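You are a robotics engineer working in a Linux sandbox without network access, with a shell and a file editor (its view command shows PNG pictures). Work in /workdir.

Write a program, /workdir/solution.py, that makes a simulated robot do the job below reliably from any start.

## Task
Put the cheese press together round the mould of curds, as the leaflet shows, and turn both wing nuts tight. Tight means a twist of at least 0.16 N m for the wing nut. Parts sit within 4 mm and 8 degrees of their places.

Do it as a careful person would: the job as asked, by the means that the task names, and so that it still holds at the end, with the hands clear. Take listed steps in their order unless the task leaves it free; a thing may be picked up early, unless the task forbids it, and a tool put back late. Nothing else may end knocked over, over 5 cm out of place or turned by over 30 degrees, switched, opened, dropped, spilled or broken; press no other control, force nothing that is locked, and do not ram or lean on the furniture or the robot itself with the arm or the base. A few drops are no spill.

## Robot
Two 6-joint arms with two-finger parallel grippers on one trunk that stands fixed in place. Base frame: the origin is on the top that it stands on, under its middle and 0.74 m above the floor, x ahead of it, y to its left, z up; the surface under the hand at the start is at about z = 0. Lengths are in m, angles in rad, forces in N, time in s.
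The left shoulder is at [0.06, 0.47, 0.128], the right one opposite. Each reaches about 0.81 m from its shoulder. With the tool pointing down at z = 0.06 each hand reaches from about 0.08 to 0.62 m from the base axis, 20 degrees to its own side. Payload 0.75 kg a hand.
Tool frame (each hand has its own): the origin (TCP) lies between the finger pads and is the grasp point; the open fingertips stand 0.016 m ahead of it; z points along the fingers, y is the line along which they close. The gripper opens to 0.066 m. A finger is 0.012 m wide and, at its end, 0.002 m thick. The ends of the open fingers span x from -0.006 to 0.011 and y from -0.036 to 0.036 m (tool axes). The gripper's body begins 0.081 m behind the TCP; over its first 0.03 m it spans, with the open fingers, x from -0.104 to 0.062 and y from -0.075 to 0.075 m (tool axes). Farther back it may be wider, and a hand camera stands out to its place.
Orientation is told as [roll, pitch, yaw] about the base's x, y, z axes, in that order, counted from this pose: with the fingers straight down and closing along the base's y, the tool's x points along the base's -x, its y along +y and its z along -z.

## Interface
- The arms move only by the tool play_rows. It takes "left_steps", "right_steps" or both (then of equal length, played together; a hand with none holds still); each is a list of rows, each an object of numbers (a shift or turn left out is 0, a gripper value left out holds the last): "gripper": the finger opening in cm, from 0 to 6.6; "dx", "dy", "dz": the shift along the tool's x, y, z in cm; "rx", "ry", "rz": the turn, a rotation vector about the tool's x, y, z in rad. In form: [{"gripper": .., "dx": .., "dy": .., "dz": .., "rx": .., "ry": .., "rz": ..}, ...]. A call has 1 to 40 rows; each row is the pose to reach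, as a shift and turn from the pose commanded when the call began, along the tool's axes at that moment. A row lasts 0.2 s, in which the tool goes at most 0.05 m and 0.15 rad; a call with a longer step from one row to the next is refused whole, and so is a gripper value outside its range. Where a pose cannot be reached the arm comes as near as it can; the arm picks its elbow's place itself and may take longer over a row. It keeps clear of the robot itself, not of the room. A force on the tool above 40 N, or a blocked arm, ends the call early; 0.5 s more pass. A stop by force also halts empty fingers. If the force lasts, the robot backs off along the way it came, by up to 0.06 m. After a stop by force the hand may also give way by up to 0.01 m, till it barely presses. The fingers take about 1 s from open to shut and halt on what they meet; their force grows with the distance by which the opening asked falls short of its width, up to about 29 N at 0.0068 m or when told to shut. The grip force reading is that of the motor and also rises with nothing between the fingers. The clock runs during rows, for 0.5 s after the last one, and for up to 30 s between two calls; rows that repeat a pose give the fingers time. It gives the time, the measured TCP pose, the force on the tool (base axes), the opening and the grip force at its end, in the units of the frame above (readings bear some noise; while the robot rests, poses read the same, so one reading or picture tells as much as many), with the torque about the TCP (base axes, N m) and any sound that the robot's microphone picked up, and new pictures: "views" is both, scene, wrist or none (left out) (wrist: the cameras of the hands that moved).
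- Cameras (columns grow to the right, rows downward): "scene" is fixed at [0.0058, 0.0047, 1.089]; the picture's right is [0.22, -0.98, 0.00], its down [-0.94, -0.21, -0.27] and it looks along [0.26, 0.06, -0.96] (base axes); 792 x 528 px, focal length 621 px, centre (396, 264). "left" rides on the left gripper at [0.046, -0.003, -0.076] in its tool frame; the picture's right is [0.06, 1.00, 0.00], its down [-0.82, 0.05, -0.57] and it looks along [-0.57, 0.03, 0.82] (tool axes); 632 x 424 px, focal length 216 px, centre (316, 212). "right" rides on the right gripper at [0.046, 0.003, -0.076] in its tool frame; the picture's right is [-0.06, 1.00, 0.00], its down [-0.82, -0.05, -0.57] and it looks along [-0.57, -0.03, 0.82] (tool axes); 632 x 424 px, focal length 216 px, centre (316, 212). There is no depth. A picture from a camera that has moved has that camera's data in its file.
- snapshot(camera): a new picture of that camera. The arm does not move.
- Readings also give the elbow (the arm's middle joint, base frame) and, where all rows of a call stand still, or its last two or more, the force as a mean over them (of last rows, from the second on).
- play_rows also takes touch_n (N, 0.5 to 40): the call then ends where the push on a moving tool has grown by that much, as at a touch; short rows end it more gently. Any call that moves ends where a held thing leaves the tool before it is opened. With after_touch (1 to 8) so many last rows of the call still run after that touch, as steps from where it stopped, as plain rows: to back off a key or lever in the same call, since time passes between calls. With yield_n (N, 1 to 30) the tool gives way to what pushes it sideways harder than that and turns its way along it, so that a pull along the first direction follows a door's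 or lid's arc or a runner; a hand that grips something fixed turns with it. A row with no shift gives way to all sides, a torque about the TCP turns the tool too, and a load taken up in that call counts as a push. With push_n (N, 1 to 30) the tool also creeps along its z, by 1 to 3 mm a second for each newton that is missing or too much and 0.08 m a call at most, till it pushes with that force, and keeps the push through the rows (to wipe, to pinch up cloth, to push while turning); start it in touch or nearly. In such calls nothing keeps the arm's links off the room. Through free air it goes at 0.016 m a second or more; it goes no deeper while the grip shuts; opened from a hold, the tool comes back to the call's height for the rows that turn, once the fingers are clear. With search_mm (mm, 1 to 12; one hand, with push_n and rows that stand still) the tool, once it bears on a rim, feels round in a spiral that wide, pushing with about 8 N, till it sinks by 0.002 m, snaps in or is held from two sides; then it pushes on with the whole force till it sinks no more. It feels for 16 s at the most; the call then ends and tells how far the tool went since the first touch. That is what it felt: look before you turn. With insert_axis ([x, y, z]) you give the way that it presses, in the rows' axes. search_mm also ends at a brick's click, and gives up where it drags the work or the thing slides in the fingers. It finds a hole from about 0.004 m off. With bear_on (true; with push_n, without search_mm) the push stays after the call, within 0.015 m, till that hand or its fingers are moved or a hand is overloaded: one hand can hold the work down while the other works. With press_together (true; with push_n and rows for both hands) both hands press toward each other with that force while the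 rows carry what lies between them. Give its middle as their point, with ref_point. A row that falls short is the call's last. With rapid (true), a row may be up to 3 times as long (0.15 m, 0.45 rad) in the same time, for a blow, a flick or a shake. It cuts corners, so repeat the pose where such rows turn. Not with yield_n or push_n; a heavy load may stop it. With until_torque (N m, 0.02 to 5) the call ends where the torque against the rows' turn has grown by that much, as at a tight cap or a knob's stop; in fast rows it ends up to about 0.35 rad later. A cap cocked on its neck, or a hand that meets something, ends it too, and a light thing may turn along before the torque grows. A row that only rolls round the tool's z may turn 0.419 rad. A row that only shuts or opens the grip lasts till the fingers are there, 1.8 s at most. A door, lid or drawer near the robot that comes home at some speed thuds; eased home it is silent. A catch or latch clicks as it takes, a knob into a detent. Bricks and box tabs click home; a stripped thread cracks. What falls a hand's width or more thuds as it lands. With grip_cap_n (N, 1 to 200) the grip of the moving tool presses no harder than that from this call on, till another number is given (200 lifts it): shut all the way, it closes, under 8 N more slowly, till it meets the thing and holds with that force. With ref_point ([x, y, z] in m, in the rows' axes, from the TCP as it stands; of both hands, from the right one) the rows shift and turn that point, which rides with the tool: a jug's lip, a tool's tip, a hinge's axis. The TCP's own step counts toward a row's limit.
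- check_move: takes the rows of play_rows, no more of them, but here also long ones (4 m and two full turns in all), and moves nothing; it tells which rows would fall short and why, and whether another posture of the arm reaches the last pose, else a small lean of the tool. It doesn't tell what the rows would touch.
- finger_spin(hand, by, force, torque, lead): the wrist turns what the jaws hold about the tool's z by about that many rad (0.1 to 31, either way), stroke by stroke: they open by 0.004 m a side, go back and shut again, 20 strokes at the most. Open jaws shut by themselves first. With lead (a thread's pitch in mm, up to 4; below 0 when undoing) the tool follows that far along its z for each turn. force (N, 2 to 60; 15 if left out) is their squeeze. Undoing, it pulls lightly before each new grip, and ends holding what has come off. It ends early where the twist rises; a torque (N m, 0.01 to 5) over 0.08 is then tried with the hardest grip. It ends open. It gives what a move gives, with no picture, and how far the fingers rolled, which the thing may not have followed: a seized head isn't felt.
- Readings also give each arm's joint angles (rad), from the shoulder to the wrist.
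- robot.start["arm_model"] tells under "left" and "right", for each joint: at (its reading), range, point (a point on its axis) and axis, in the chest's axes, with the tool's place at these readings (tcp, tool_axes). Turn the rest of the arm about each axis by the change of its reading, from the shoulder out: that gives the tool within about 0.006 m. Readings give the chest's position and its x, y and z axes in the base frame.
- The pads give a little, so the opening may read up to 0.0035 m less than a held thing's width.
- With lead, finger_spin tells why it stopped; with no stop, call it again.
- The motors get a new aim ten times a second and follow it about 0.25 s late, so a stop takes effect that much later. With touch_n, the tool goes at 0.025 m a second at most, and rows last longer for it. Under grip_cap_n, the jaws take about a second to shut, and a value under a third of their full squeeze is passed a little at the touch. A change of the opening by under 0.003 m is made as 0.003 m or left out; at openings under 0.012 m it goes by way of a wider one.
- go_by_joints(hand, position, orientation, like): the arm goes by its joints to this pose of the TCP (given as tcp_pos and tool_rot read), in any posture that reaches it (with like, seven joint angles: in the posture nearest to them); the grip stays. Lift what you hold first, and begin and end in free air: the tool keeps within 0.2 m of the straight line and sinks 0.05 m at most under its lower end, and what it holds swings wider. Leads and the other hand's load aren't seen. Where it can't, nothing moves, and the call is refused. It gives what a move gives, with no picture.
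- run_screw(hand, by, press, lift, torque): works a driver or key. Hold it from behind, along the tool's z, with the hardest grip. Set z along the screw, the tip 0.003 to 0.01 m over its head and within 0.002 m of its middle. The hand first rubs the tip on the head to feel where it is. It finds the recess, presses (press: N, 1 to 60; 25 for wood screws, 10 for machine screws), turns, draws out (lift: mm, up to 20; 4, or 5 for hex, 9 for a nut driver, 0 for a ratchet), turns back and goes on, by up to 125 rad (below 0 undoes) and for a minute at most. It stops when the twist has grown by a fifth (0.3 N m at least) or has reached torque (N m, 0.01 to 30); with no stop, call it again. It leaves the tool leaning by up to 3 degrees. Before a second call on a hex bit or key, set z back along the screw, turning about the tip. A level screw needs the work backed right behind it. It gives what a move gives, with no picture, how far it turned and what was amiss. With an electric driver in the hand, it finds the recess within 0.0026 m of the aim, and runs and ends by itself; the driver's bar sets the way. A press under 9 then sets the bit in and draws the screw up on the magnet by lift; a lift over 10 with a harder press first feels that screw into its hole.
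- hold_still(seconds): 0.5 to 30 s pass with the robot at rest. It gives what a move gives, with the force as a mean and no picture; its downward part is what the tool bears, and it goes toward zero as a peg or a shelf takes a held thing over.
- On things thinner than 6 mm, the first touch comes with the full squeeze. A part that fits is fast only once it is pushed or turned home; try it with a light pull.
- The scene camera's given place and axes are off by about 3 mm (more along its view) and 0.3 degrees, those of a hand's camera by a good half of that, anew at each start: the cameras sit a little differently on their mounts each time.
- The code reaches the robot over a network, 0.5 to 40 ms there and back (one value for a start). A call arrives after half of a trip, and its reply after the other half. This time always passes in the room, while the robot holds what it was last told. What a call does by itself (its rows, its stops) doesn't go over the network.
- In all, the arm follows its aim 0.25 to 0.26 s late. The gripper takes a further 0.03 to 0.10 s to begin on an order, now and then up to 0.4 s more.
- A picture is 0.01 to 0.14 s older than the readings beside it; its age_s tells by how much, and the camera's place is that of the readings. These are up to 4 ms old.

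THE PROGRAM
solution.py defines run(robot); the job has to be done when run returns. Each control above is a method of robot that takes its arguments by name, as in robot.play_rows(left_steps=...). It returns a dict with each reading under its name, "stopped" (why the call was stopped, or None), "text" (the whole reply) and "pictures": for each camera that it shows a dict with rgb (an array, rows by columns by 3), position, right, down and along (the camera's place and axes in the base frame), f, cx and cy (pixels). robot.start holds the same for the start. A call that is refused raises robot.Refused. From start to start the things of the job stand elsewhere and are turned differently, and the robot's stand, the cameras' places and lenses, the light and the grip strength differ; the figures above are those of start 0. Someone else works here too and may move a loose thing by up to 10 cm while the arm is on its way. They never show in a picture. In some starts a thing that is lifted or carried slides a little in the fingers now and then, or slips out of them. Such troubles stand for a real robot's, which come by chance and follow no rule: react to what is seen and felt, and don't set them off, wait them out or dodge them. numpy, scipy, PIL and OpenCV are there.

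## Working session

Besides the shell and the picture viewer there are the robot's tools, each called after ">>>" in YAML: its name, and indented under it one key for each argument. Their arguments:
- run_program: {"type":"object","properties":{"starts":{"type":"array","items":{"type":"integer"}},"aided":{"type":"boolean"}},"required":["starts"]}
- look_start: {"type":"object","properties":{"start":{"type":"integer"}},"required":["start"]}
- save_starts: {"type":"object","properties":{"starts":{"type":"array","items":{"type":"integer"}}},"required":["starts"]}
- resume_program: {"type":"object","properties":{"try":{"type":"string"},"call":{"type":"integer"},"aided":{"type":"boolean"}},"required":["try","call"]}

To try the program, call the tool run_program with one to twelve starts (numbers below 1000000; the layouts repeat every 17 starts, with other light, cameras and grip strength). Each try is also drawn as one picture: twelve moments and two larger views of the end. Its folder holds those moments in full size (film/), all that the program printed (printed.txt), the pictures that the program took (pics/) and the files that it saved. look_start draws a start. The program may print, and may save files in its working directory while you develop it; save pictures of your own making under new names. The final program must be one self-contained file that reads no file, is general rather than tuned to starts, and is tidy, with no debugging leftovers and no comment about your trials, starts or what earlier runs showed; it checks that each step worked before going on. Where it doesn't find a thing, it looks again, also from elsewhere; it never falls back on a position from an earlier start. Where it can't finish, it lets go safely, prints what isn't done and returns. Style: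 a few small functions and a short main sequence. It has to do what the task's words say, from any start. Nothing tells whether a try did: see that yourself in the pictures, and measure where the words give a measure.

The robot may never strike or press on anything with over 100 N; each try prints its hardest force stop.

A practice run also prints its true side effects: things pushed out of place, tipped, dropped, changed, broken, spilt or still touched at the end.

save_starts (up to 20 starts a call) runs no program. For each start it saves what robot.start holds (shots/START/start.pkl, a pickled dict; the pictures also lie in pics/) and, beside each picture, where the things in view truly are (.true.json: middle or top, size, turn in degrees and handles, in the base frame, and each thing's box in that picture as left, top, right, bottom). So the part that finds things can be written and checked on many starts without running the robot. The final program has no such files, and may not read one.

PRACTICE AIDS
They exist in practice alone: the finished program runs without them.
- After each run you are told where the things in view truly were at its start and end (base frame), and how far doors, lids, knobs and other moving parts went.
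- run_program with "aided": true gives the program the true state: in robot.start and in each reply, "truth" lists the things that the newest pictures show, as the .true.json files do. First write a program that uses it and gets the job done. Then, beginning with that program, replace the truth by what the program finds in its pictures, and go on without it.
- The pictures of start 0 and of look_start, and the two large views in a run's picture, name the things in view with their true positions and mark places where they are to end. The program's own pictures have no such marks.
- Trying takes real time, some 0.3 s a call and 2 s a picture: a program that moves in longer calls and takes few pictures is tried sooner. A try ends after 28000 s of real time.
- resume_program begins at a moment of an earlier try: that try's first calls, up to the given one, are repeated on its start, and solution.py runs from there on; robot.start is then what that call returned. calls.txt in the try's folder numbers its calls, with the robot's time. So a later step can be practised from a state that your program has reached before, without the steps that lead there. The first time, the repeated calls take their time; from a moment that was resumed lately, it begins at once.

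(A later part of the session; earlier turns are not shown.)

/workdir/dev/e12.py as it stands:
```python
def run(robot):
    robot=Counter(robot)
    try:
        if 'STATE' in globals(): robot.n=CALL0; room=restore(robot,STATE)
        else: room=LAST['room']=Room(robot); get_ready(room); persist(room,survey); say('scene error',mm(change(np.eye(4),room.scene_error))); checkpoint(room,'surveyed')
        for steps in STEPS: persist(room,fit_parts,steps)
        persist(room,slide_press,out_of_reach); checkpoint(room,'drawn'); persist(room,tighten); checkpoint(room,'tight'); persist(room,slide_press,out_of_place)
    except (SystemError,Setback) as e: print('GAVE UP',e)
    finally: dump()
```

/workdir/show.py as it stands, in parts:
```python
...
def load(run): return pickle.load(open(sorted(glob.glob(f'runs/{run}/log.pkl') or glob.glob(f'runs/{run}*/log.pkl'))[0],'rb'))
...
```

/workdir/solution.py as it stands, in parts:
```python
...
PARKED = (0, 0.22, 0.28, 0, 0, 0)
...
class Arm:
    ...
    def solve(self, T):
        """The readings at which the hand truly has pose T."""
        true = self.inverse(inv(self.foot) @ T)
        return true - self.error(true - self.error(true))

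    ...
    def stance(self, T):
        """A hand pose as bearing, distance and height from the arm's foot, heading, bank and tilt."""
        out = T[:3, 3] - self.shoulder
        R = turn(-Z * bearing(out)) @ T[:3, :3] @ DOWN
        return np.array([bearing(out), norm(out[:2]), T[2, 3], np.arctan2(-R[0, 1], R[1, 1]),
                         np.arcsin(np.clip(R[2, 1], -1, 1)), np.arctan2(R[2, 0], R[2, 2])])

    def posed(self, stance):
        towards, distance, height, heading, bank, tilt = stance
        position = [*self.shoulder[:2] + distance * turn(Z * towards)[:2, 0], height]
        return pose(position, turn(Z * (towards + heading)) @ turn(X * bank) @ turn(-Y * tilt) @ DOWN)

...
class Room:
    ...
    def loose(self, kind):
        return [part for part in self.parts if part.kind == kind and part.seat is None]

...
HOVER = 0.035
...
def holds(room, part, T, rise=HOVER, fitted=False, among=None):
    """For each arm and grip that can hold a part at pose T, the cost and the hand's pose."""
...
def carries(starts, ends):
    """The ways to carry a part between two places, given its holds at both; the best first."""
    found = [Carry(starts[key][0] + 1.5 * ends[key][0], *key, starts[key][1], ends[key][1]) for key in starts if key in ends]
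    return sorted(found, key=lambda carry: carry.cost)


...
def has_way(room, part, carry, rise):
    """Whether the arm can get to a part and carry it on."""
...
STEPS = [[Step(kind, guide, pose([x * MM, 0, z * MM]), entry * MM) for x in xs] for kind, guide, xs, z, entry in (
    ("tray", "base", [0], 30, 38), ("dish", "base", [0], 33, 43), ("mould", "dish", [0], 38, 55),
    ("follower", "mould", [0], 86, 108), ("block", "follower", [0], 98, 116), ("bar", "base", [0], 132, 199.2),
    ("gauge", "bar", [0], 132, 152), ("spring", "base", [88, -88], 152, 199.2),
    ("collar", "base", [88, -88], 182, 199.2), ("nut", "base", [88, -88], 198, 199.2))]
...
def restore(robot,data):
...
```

View /workdir/v/s.png

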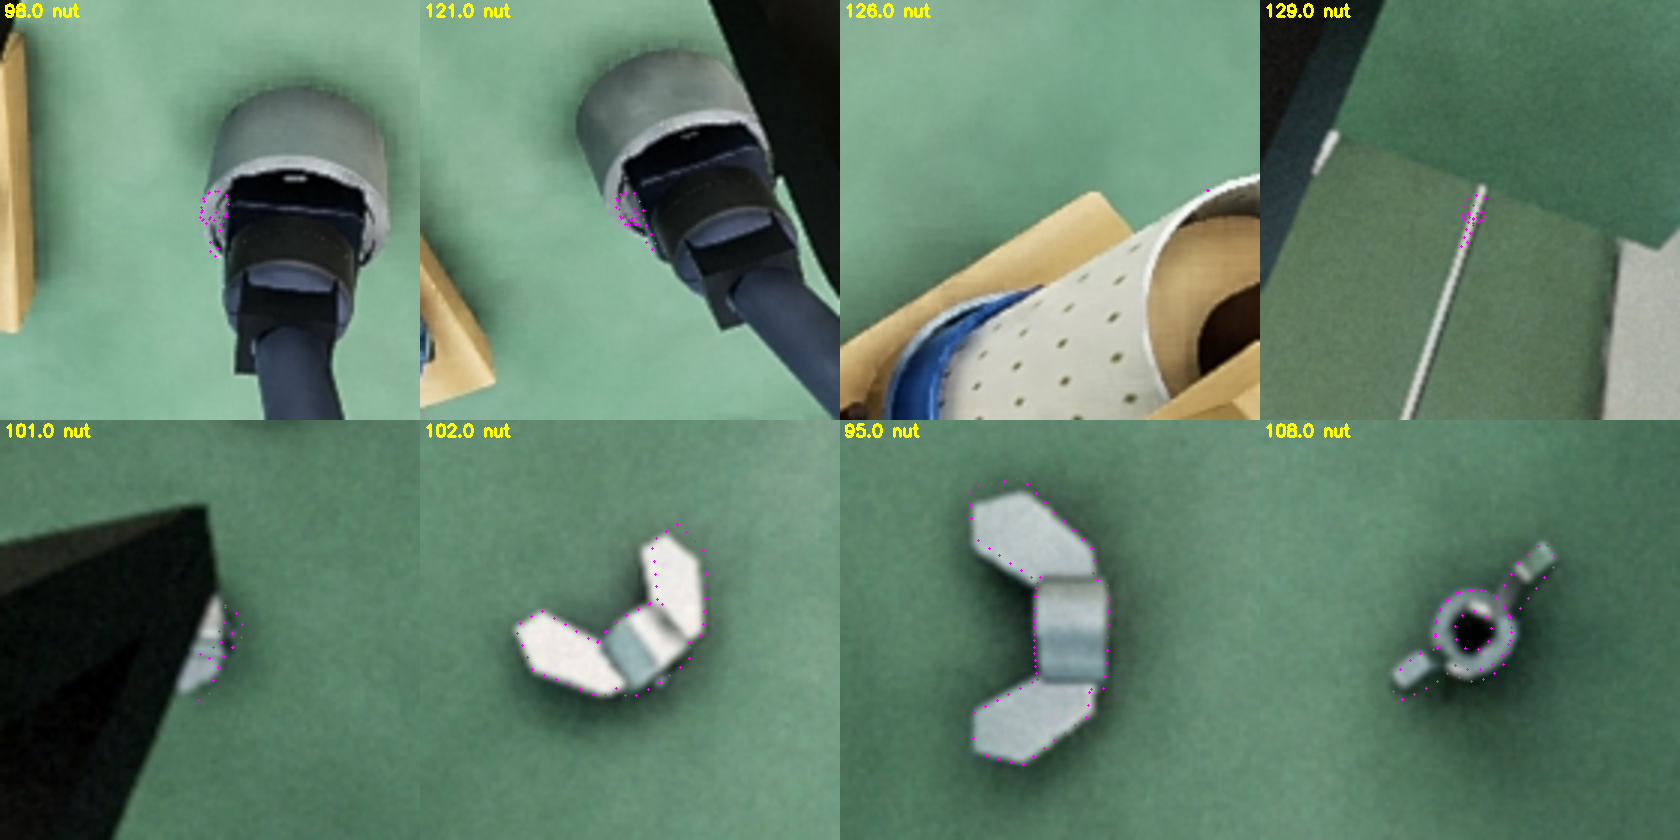

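```bash
cd /workdir && ls runs/033_start1/state* runs/033_start16/state* | tr '\n' ' '; grep -n "pick dish" runs/033_start1/all.txt | cut -c1-110; sed -n 1,22p runs/033_start16/all.txt | cut -c1-100; cat > an49.py <<'E'
from solution import *
import sys,glob
def plan(run,call,kind):
    room=restore(None,pickle.load(open(f'runs/{run}/state_{call}.pkl','rb')))
    for a in room.arms: a.q=a.solve(a.posed(PARKED))
    print([(p.kind,(p.T[:2,3]*1e3).round().tolist()) for p in room.parts])
    st=[s for s in STEPS if s[0].kind==kind][0][0]; part=room.loose(kind)[0]; rise=st.entry-st.seat[2,3]+HOVER
    S=holds(room,part,part.T); E=holds(room,part,room.base.T@st.seat,rise,True); print(len(S),len(E))
    for c in carries(S,E)[:8]:
        t0=time.time(); print(c.arm.side,'%.1f'%c.cost,np.degrees(c.arm.stance(c.start)[3:]).round(),np.degrees(c.arm.stance(c.end)[3:]).round(),has_way(room,part,c,rise),'%.1fs'%(time.time()-t0))
plan('033_start1',sorted(int(f.split('_')[-1][:-4]) for f in glob.glob('runs/033_start1/state*'))[1],'dish')
E
python an49.py
```

```text
runs/033_start1/state_1042.pkl runs/033_start1/state_106.pkl runs/033_start1/state_1267.pkl runs/033_start1/state_171.pkl runs/033_start1/state_260.pkl runs/033_start1/state_377.pkl runs/033_start1/state_439.pkl runs/033_start1/state_507.pkl runs/033_start1/state_52.pkl runs/033_start1/state_564.pkl runs/033_start1/state_646.pkl runs/033_start1/state_709.pkl runs/033_start1/state_777.pkl runs/033_start1/state_972.pkl runs/033_start16/state_1093.pkl runs/033_start16/state_111.pkl runs/033_start16/state_1244.pkl runs/033_start16/state_1248.pkl runs/033_start16/state_168.pkl runs/033_start16/state_272.pkl runs/033_start16/state_340.pkl runs/033_start16/state_396.pkl runs/033_start16/state_474.pkl runs/033_start16/state_52.pkl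 runs/033_start16/state_531.pkl runs/033_start16/state_604.pkl runs/033_start16/state_679.pkl runs/033_start16/state_732.pkl runs/033_start16/state_795.pkl runs/033_start16/state_844.pkl runs/033_start16/state_975.pkl 81:.[12] pick dish: moved [-2.28 -0.76 -0.63 -0.25  0.07  0.27] sup 0.80/0.67 n 361
82:.[13] pick dish: moved [ 0.24 -0.07 -0.02 -0.18 -0.06  0.32] sup 0.84/0.77 n 350
110:.[19] pick dish: moved [-0.88  1.32 -0.69 -0.12  0.04 -0.84] sup 0.82/0.72 n 363
111:.[20] pick dish: moved [ 0.33 -0.1  -0.09 -0.13 -0.1  -0.85] sup 0.82/0.71 n 352
137:[26] pick dish: moved [ 1.39 -1.37  0.08 -0.05  0.02  4.27] sup 0.16/0.06 n 358
143:.[28] pick dish: moved [-2.7  -0.55 -2.31  0.54 -0.11 -3.75] sup 0.71/0.58 n 315
144:[29] pick dish: moved [-1.23  2.16 -1.7   0.02  1.06  4.1 ] sup 0.53/0.37 n 352
149:.[31] pick dish: moved [-1.69 -1.11 -0.87 -0.5   0.45  0.35] sup 0.74/0.67 n 333
150:.[32] pick dish: moved [ 1.02  0.03 -0.58 -0.19 -0.03  1.32] sup 0.69/0.53 n 352
.[0] scene base [323.  -3.] lean 0 score 0.49 off 2
.[0] scene bar [195.  -5.] lean 1 score 0.87 off 2
[0] scene mould [463. -46.] lean 0 score 0.12 off 31
[0] scene dish [257. 193.] lean 0 score 0.37 off 2
[0] scene tray [467. 220.] lean 0 score 0.11 off 2
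.[0] scene follower [ 442. -248.] lean 0 score 0.69 off 1
.[0] scene gauge [403. 327.] lean 1 score 0.41 off 3
.[0] scene block [ 217. -293.] lean 0 score 0.65 off 1
.[0] scene spring [134. 122.] lean 0 score 0.80 off 1
.[0] scene spring [ 74. -55.] lean 0 score 0.49 off 1
.[0] scene collar [154. 292.] lean 0 score 0.61 off 3
.[0] scene nut [  99. -110.] lean 90 score 0.68 off 2
[0] scene nut [ 408. -500.] lean 0 score 0.17 off 493
.   press in scene [-0.29 -0.09  0.72 -0.02  0.01 -0.01] 0.84/0.79
.   press in scene [-0.02  0.04  3.09 -0.1   0.23  0.02] 0.84/0.79
scene error [ 3.45 -0.5   0.    0.    0.   -0.67]
== surveyed call 52 cpu 25
.   press in scene [ 0.27  0.09  2.54 -0.1   0.04  0.02] 0.83/0.78
.[0] scene bar [198.  -8.] lean 0 score 0.86 off 3
[0] scene mould [465. -52.] lean 0 score 0.11 off 30
[0] scene dish [264. 190.] lean 1 score 0.39 off 5
[0] scene tray [474. 214.] lean 0 score 0.11 off 6
[('base', [481.0, -89.0]), ('bar', [225.0, -143.0]), ('mould', [280.0, -286.0]), ('dish', [270.0, 65.0]), ('follower', [481.0, -301.0]), ('gauge', [402.0, 272.0]), ('block', [139.0, -307.0]), ('spring', [464.0, -466.0]), ('spring', [571.0, 278.0]), ('collar', [272.0, -402.0]), ('collar', [208.0, 282.0]), ('nut', [351.0, -394.0]), ('nut', [291.0, 203.0]), ('tray', [481.0, -90.0])]
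36 37
right 2.5 [18. -0. 12.] [31.  0. 12.] True 0.1s
right 2.6 [65. -0. -0.] [47.  0.  0.] True 0.3s
right 3.1 [50. -0. 32.] [-14.   0.  32.] True 0.1s
right 3.2 [-65.   0.   0.] [-148.    0.    0.] True 0.1s
right 3.2 [-33.   0.  12.] [26.  0. 12.] False 1.8s
right 3.5 [50. -0. 42.] [-29.   0.  42.] True 0.1s
right 3.5 [ 2. -0. 22.] [ 1.  0. 22.] True 0.1s
right 3.5 [ 98.  -0. -15.] [ 80.   0. -15.] True 0.1s
```

```bash
cd /workdir && python show.py 033_start16 3 115 116 123 130 133 135
```

```text
(no output)
```

View /workdir/v/s.png

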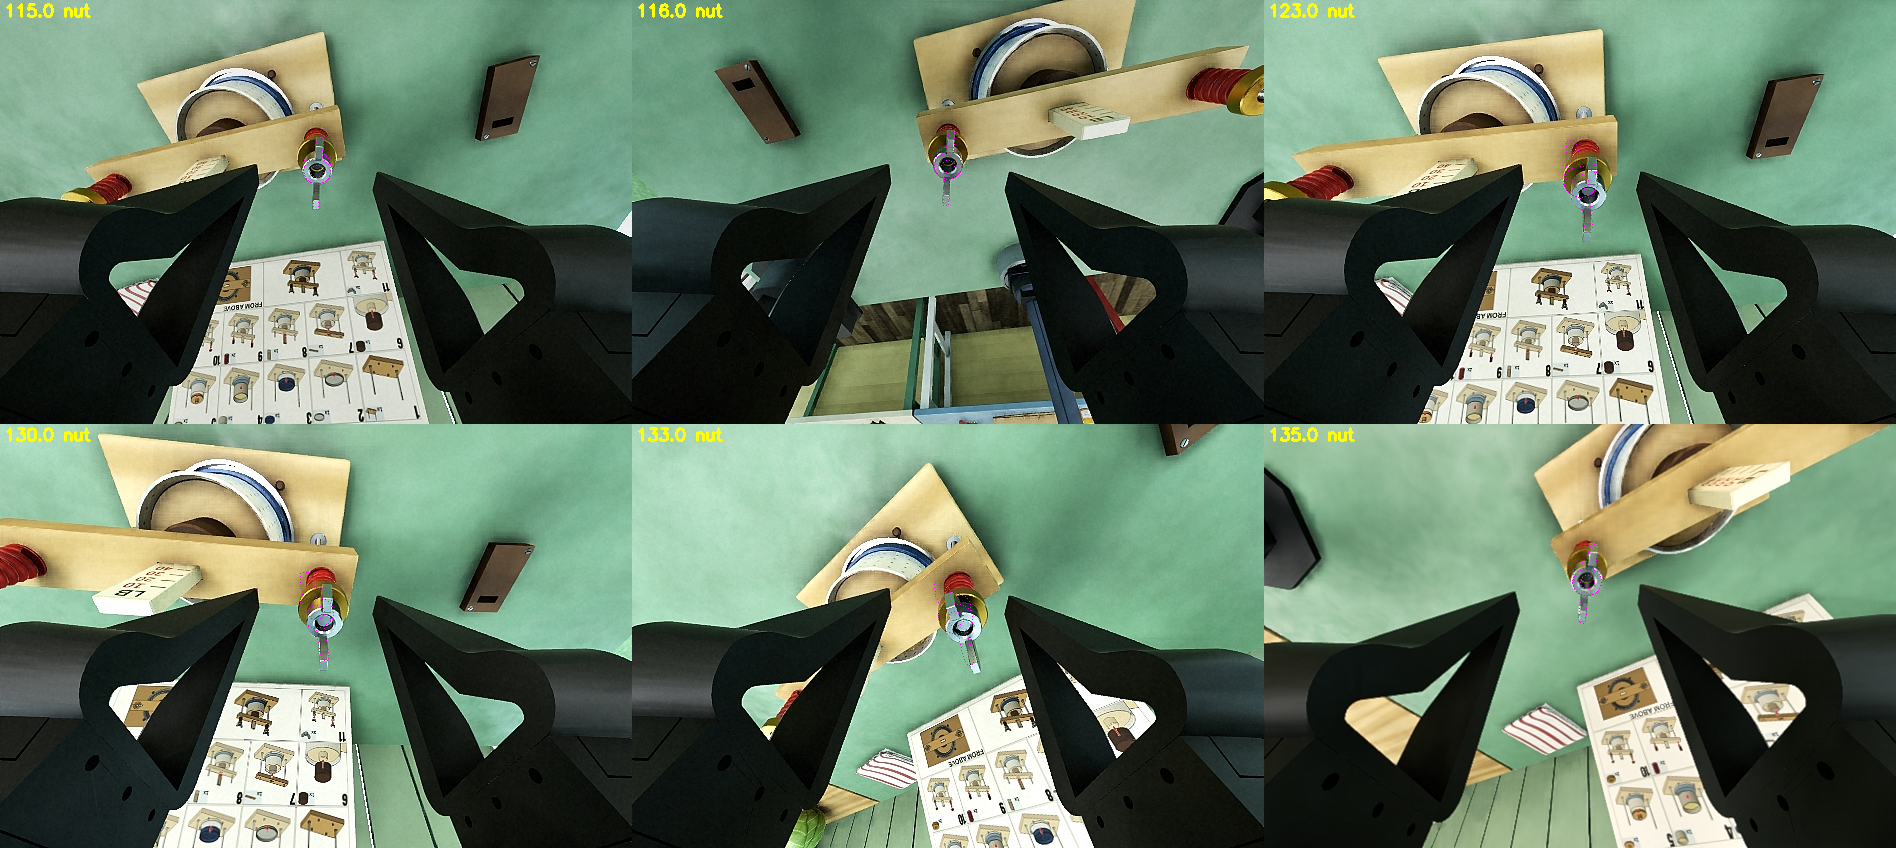

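```bash
cd /workdir && wc -l src/* dev/common.py dev/e12.py && cat build.sh mk.sh lg.sh
```

```text
   91 src/a_geo.py
  103 src/b_shapes.py
  249 src/c_sight.py
  275 src/d_arm.py
  138 src/e_room.py
   67 src/f_calibrate.py
  210 src/g_survey.py
  378 src/h_handle.py
   94 src/i_nuts.py
   93 src/j_drag.py
   91 src/k_main.py
   87 dev/common.py
    9 dev/e12.py
 1885 total
#!/bin/bash
# usage: build.sh [dev files...]
cat src/*.py > lib.py
cat lib.py "$@" > solution.py
#!/bin/bash
# usage: mk.sh run_dir call devfile...   (embeds the saved state for resume_program)
python - "$1" "$2" > dev/_state.py <<'P'
import sys,base64,zlib
print("import base64,zlib\nSTATE=pickle.loads(zlib.decompress(base64.b64decode(%r)))\nCALL0=%s"%(base64.b64encode(zlib.compress(open('runs/%s/state_%s.pkl'%tuple(sys.argv[1:]),'rb').read())),sys.argv[2]))
P
shift 2; ./build.sh dev/common.py dev/_state.py "$@"
#!/bin/bash
# lg.sh run_dir [from-pattern] [to-pattern]: the main lines of a run's log
sed -n "/${2:-.}/,/${3:-ZZZZ}/p" runs/$1/all.txt | grep -v '^\.' | cut -c1-170
```

```bash
cd /workdir && cat src/a_geo.py src/b_shapes.py
```

```text
"""Puts the cheese press together as its leaflet shows and turns both wing nuts tight.

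Every part is modelled as a few convex solids.  The same models serve to find the parts in the
pictures, to calibrate the arms and to plan moves that touch nothing.  Poses are 4 x 4 matrices.
"""
import itertools
from collections import namedtuple

import cv2
import numpy as np
from numpy.linalg import inv, norm
from scipy.ndimage import gaussian_filter1d
from scipy.optimize import least_squares
from scipy.spatial import ConvexHull, KDTree

MM = 0.001
DEG = np.pi / 180
X, Y, Z = np.eye(3)
DOWN = np.diag([-1.0, 1.0, -1.0])


class Setback(Exception):
    """A step did not work out; it may be tried again."""


# ---------------------------------------------------------------- geometry

def turn(vector):
    return cv2.Rodrigues(np.asarray(vector, float))[0]


def turn_vector(R):
    axis = np.array([R[2, 1] - R[1, 2], R[0, 2] - R[2, 0], R[1, 0] - R[0, 1]]) / 2
    angle = np.arctan2(norm(axis), (np.trace(R) - 1) / 2)
    return cv2.Rodrigues(R)[0].ravel() if angle > 3 else axis / np.sinc(angle / np.pi)


def pose(position=(0, 0, 0), R=None):
    T = np.eye(4)
    T[:3, 3] = position
    if R is not None:
        T[:3, :3] = R
    return T


def upright(position, yaw=0.0):
    return pose(position, turn(Z * yaw))


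def moved(T, shift=(0, 0, 0), spin=(0, 0, 0)):
    """T shifted, and turned about its own origin, both along the outer axes."""
    return pose(T[:3, 3] + shift, turn(spin) @ T[:3, :3])


def change(A, B):
    """The shift and the turn that take pose A to pose B."""
    return np.r_[B[:3, 3] - A[:3, 3], turn_vector(B[:3, :3] @ A[:3, :3].T)]


def between(A, B, step=0.03, swing=0.1):
    """Evenly spaced poses after A up to B."""
    d = change(A, B)
    n = int(max(1, np.ceil(norm(d[:3]) / step), np.ceil(norm(d[3:]) / swing)))
    return [moved(A, d[:3] * k / n, d[3:] * k / n) for k in range(1, n + 1)]


def apply(T, points):
    return np.asarray(points) @ T[:3, :3].T + T[:3, 3]


def unit(vector):
    return vector / norm(vector)


def wrap(angle, period=2 * np.pi):
    return (angle + period / 2) % period - period / 2


def bearing(vector):
    return np.arctan2(vector[1], vector[0])


def lean(T):
    """The angle between a pose's z axis and the vertical."""
    return np.arccos(np.clip(T[2, 2], -1, 1))


def levelled(T, height):
    return upright([T[0, 3], T[1, 3], height], bearing(T[:, 0]))


# ---------------------------------------------------------------- the parts (lengths in mm)

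# Colours as log(red / green) and log(blue / green) relative to the table, with their spreads.
COLOURS = {
    "table": (0.0, 0.0, 0.09, 0.08), "wood": (0.42, -0.18, 0.13, 0.16),
    "dark wood": (0.56, -0.05, 0.16, 0.14), "tin": (0.12, 0.22, 0.16, 0.10),
    "blue": (-0.40, 0.70, 0.40, 0.30), "white": (0.27, 0.10, 0.11, 0.13),
    "cream": (0.31, -0.02, 0.10, 0.13), "red": (1.40, 0.08, 0.55, 0.30),
    "brass": (0.36, -0.75, 0.20, 0.42), "steel": (0.20, 0.20, 0.16, 0.12),
}


FACE, HOLE = 1, -1


class Solid:
    """A convex piece of a part.  A flat one, a FACE or a HOLE, shows its outline but hides nothing."""

    def __init__(self, corners, colour=None, flat=0):
        self.corners = np.array(corners, float) * MM
        self.colour, self.flat = colour, flat
        if not flat:
            self.planes = np.unique(ConvexHull(self.corners).equations.round(7), axis=0)


def ring(radius, z, at=(0, 0)):
    a = np.linspace(0, 2 * np.pi, 48 if radius > 20 else 24, endpoint=False)
    return np.c_[at[0] + radius * np.cos(a), at[1] + radius * np.sin(a), z + 0 * a]


def drum(colour, *levels, at=(0, 0)):
    """A round solid through the given (radius, height) levels."""
    return Solid(np.vstack([ring(r, z, at) for r, z in levels]), colour)


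def box(colour, xs, ys, zs, flat=0):
    return Solid(list(itertools.product(xs, ys, zs)), colour, flat)


def mouth(colour, radius, z, at=(0, 0)):
    return Solid(ring(radius, z, at), colour, HOLE)


def face(colour, radius, z):
    return Solid(ring(radius, z), colour, FACE)


def finger(side, back, gap=0.0):
    """The last part of one finger, from its tip to that far behind the tool's origin."""
    corners = [(PAD_X + x * (8.1 - 0.235 * z + 0.0016 * z * z), side * (gap / 2 + y), z)
               for x in (-1, 1) for z in (16, 2, -back) for y in (max(0, 2 - z) / 10, 8.3 - 0.42 * z)]
    return Solid(corners, "black")


def wing(side):
    corners = [(7, 2.4), (11.6, 2.4), (20.1, 14), (18.5, 22), (12.6, 22), (7, 11)]
    return Solid([(side * x, y, z) for x, z in corners for y in (-1.5, 1.5)], "steel")


def skin(shape, spacing):
    """Points spread over a shape's surface."""
    points = []
    for solid in shape:
        for a, b, c in [] if solid.flat else solid.corners[ConvexHull(solid.corners).simplices]:
            steps = np.linspace(0, 1, int(2 * max(norm(a - b), norm(b - c), norm(c - a)) / spacing) + 2)
            points += [a + u * (b - a) + v * (c - a) for u in steps for v in steps if u + v < 1.001]
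    points = np.array(points)
    points = points[np.argsort(-norm(points - points.mean(0), axis=1))]
    return points[np.unique(np.round(points / spacing), axis=0, return_index=True)[1]]


PAD_X = 2.9
FINGERS = {side: [finger(side, 58), box("black", (-26, 32), (0, side * 42), (-80, -52))] for side in (1, -1)}
HAND_SHAPE = [box("black", (-38, 36), (-77, 77), (-105, -75)), box("black", (-38, 30), (-46, 46), (-225, -105)),
              box("black", (-108, -38), (-26, 26), (-138, -93)), box("black", (30, 62), (-13, 13), (-102, -72))]
FINGER_SKIN, HAND_SKIN = skin(FINGERS[1], 0.008), skin(HAND_SHAPE, 0.013)

ROD_X, ROD_TOP = 88 * MM, 199.2 * MM
ROD = [drum(None, (3.75, z0), (3.75, z1)) for z0, z1 in ((31, 75), (75, 120), (120, 160))] + \
      [drum("steel", (3.7, 160), (3.7, 198.5), (3, 199.2)), drum("steel", (8.5, 29.6), (8.5, 31))]
BASE = [box(None, (-111.5, 111.5), (-71.7, 71.7), (4.9, 29.6)), box("wood", (-111.5, 111.5), (-71.7, 71.7), (29.6,), FACE)] + \
       [Solid(solid.corners / MM + X * x, solid.colour) for solid in ROD for x in (-88, 88)] + \
       [drum("dark wood", (3.45, 29.6), (3.45, 38.1), at=(x, y)) for x in (-47.35, 47.35) for y in (-47.35, 47.35)]
SHAPES = {
    "base": BASE,
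    "tray": [drum(None, (61.5, 0), (63, 13)), face("tin", 63, 13), mouth("tin", 59.8, 13)],
    "dish": [drum("blue", (56.2, 0), (56.5, 22)), face("blue", 56.5, 22), mouth("blue", 52.4, 22)],
    "mould": [drum("white", (52, 0), (52, 70)), face("white", 52, 70), mouth("white", 49, 70)],
    "follower": [drum("wood", (47.9, 0), (47.9, 11.8)), face("wood", 47.9, 11.8),
                 drum("wood", (13, 11.8), (13, 29.6)), face("wood", 13, 29.6)],
    "block": [drum("dark wood", (24, 0), (24, 33.7)), face("dark wood", 24, 33.7)],
    "bar": [box("wood", (-108, 108), (-18, 18), (0, 20)), box("wood", (-108, 108), (-18, 18), (20,), FACE),
            box("wood", (-12.7, 12.7), (-4.7, 4.7), (20,), HOLE), mouth("wood", 4.7, 20, (88, 0)), mouth("wood", 4.7, 20, (-88, 0))],
    "gauge": [box("cream", (-12, 12), (-4.1, 4.1), (0, 68))],
    "spring": [drum("red", (9.45, 0), (9.45, 30)), mouth("red", 4.85, 30)],
    "collar": [drum(None, (12.25, 0), (12.25, 7.8)), face("brass", 12.25, 7.8), mouth("brass", 4.65, 7.8)],
    "nut": [drum("steel", (7.7, 0), (7.7, 10.8)), face(None, 7.7, 10.8), mouth(None, 3.7, 10.4), wing(1), wing(-1)],
}
ROUND = ("tray", "dish", "mould", "follower", "block", "spring", "collar")
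HOLDER = [box("dark wood", (-23, 23), (-69, 17), (-2, 11))]
ARM_FOOT = [drum(None, (r, 0), (r, z)) for r, z in ((112, 30), (85, 90), (68, 200))]
CAMERA_POST = [drum(None, (52, 0), (52, 60)), box(None, (-150, 25), (-25, 25), (0, 900))]
LEAFLET = [box(None, (z / 2 - 30, 195), (-212, 212), (0, z)) for z in (60, 110, 160, 210, 268)]
```

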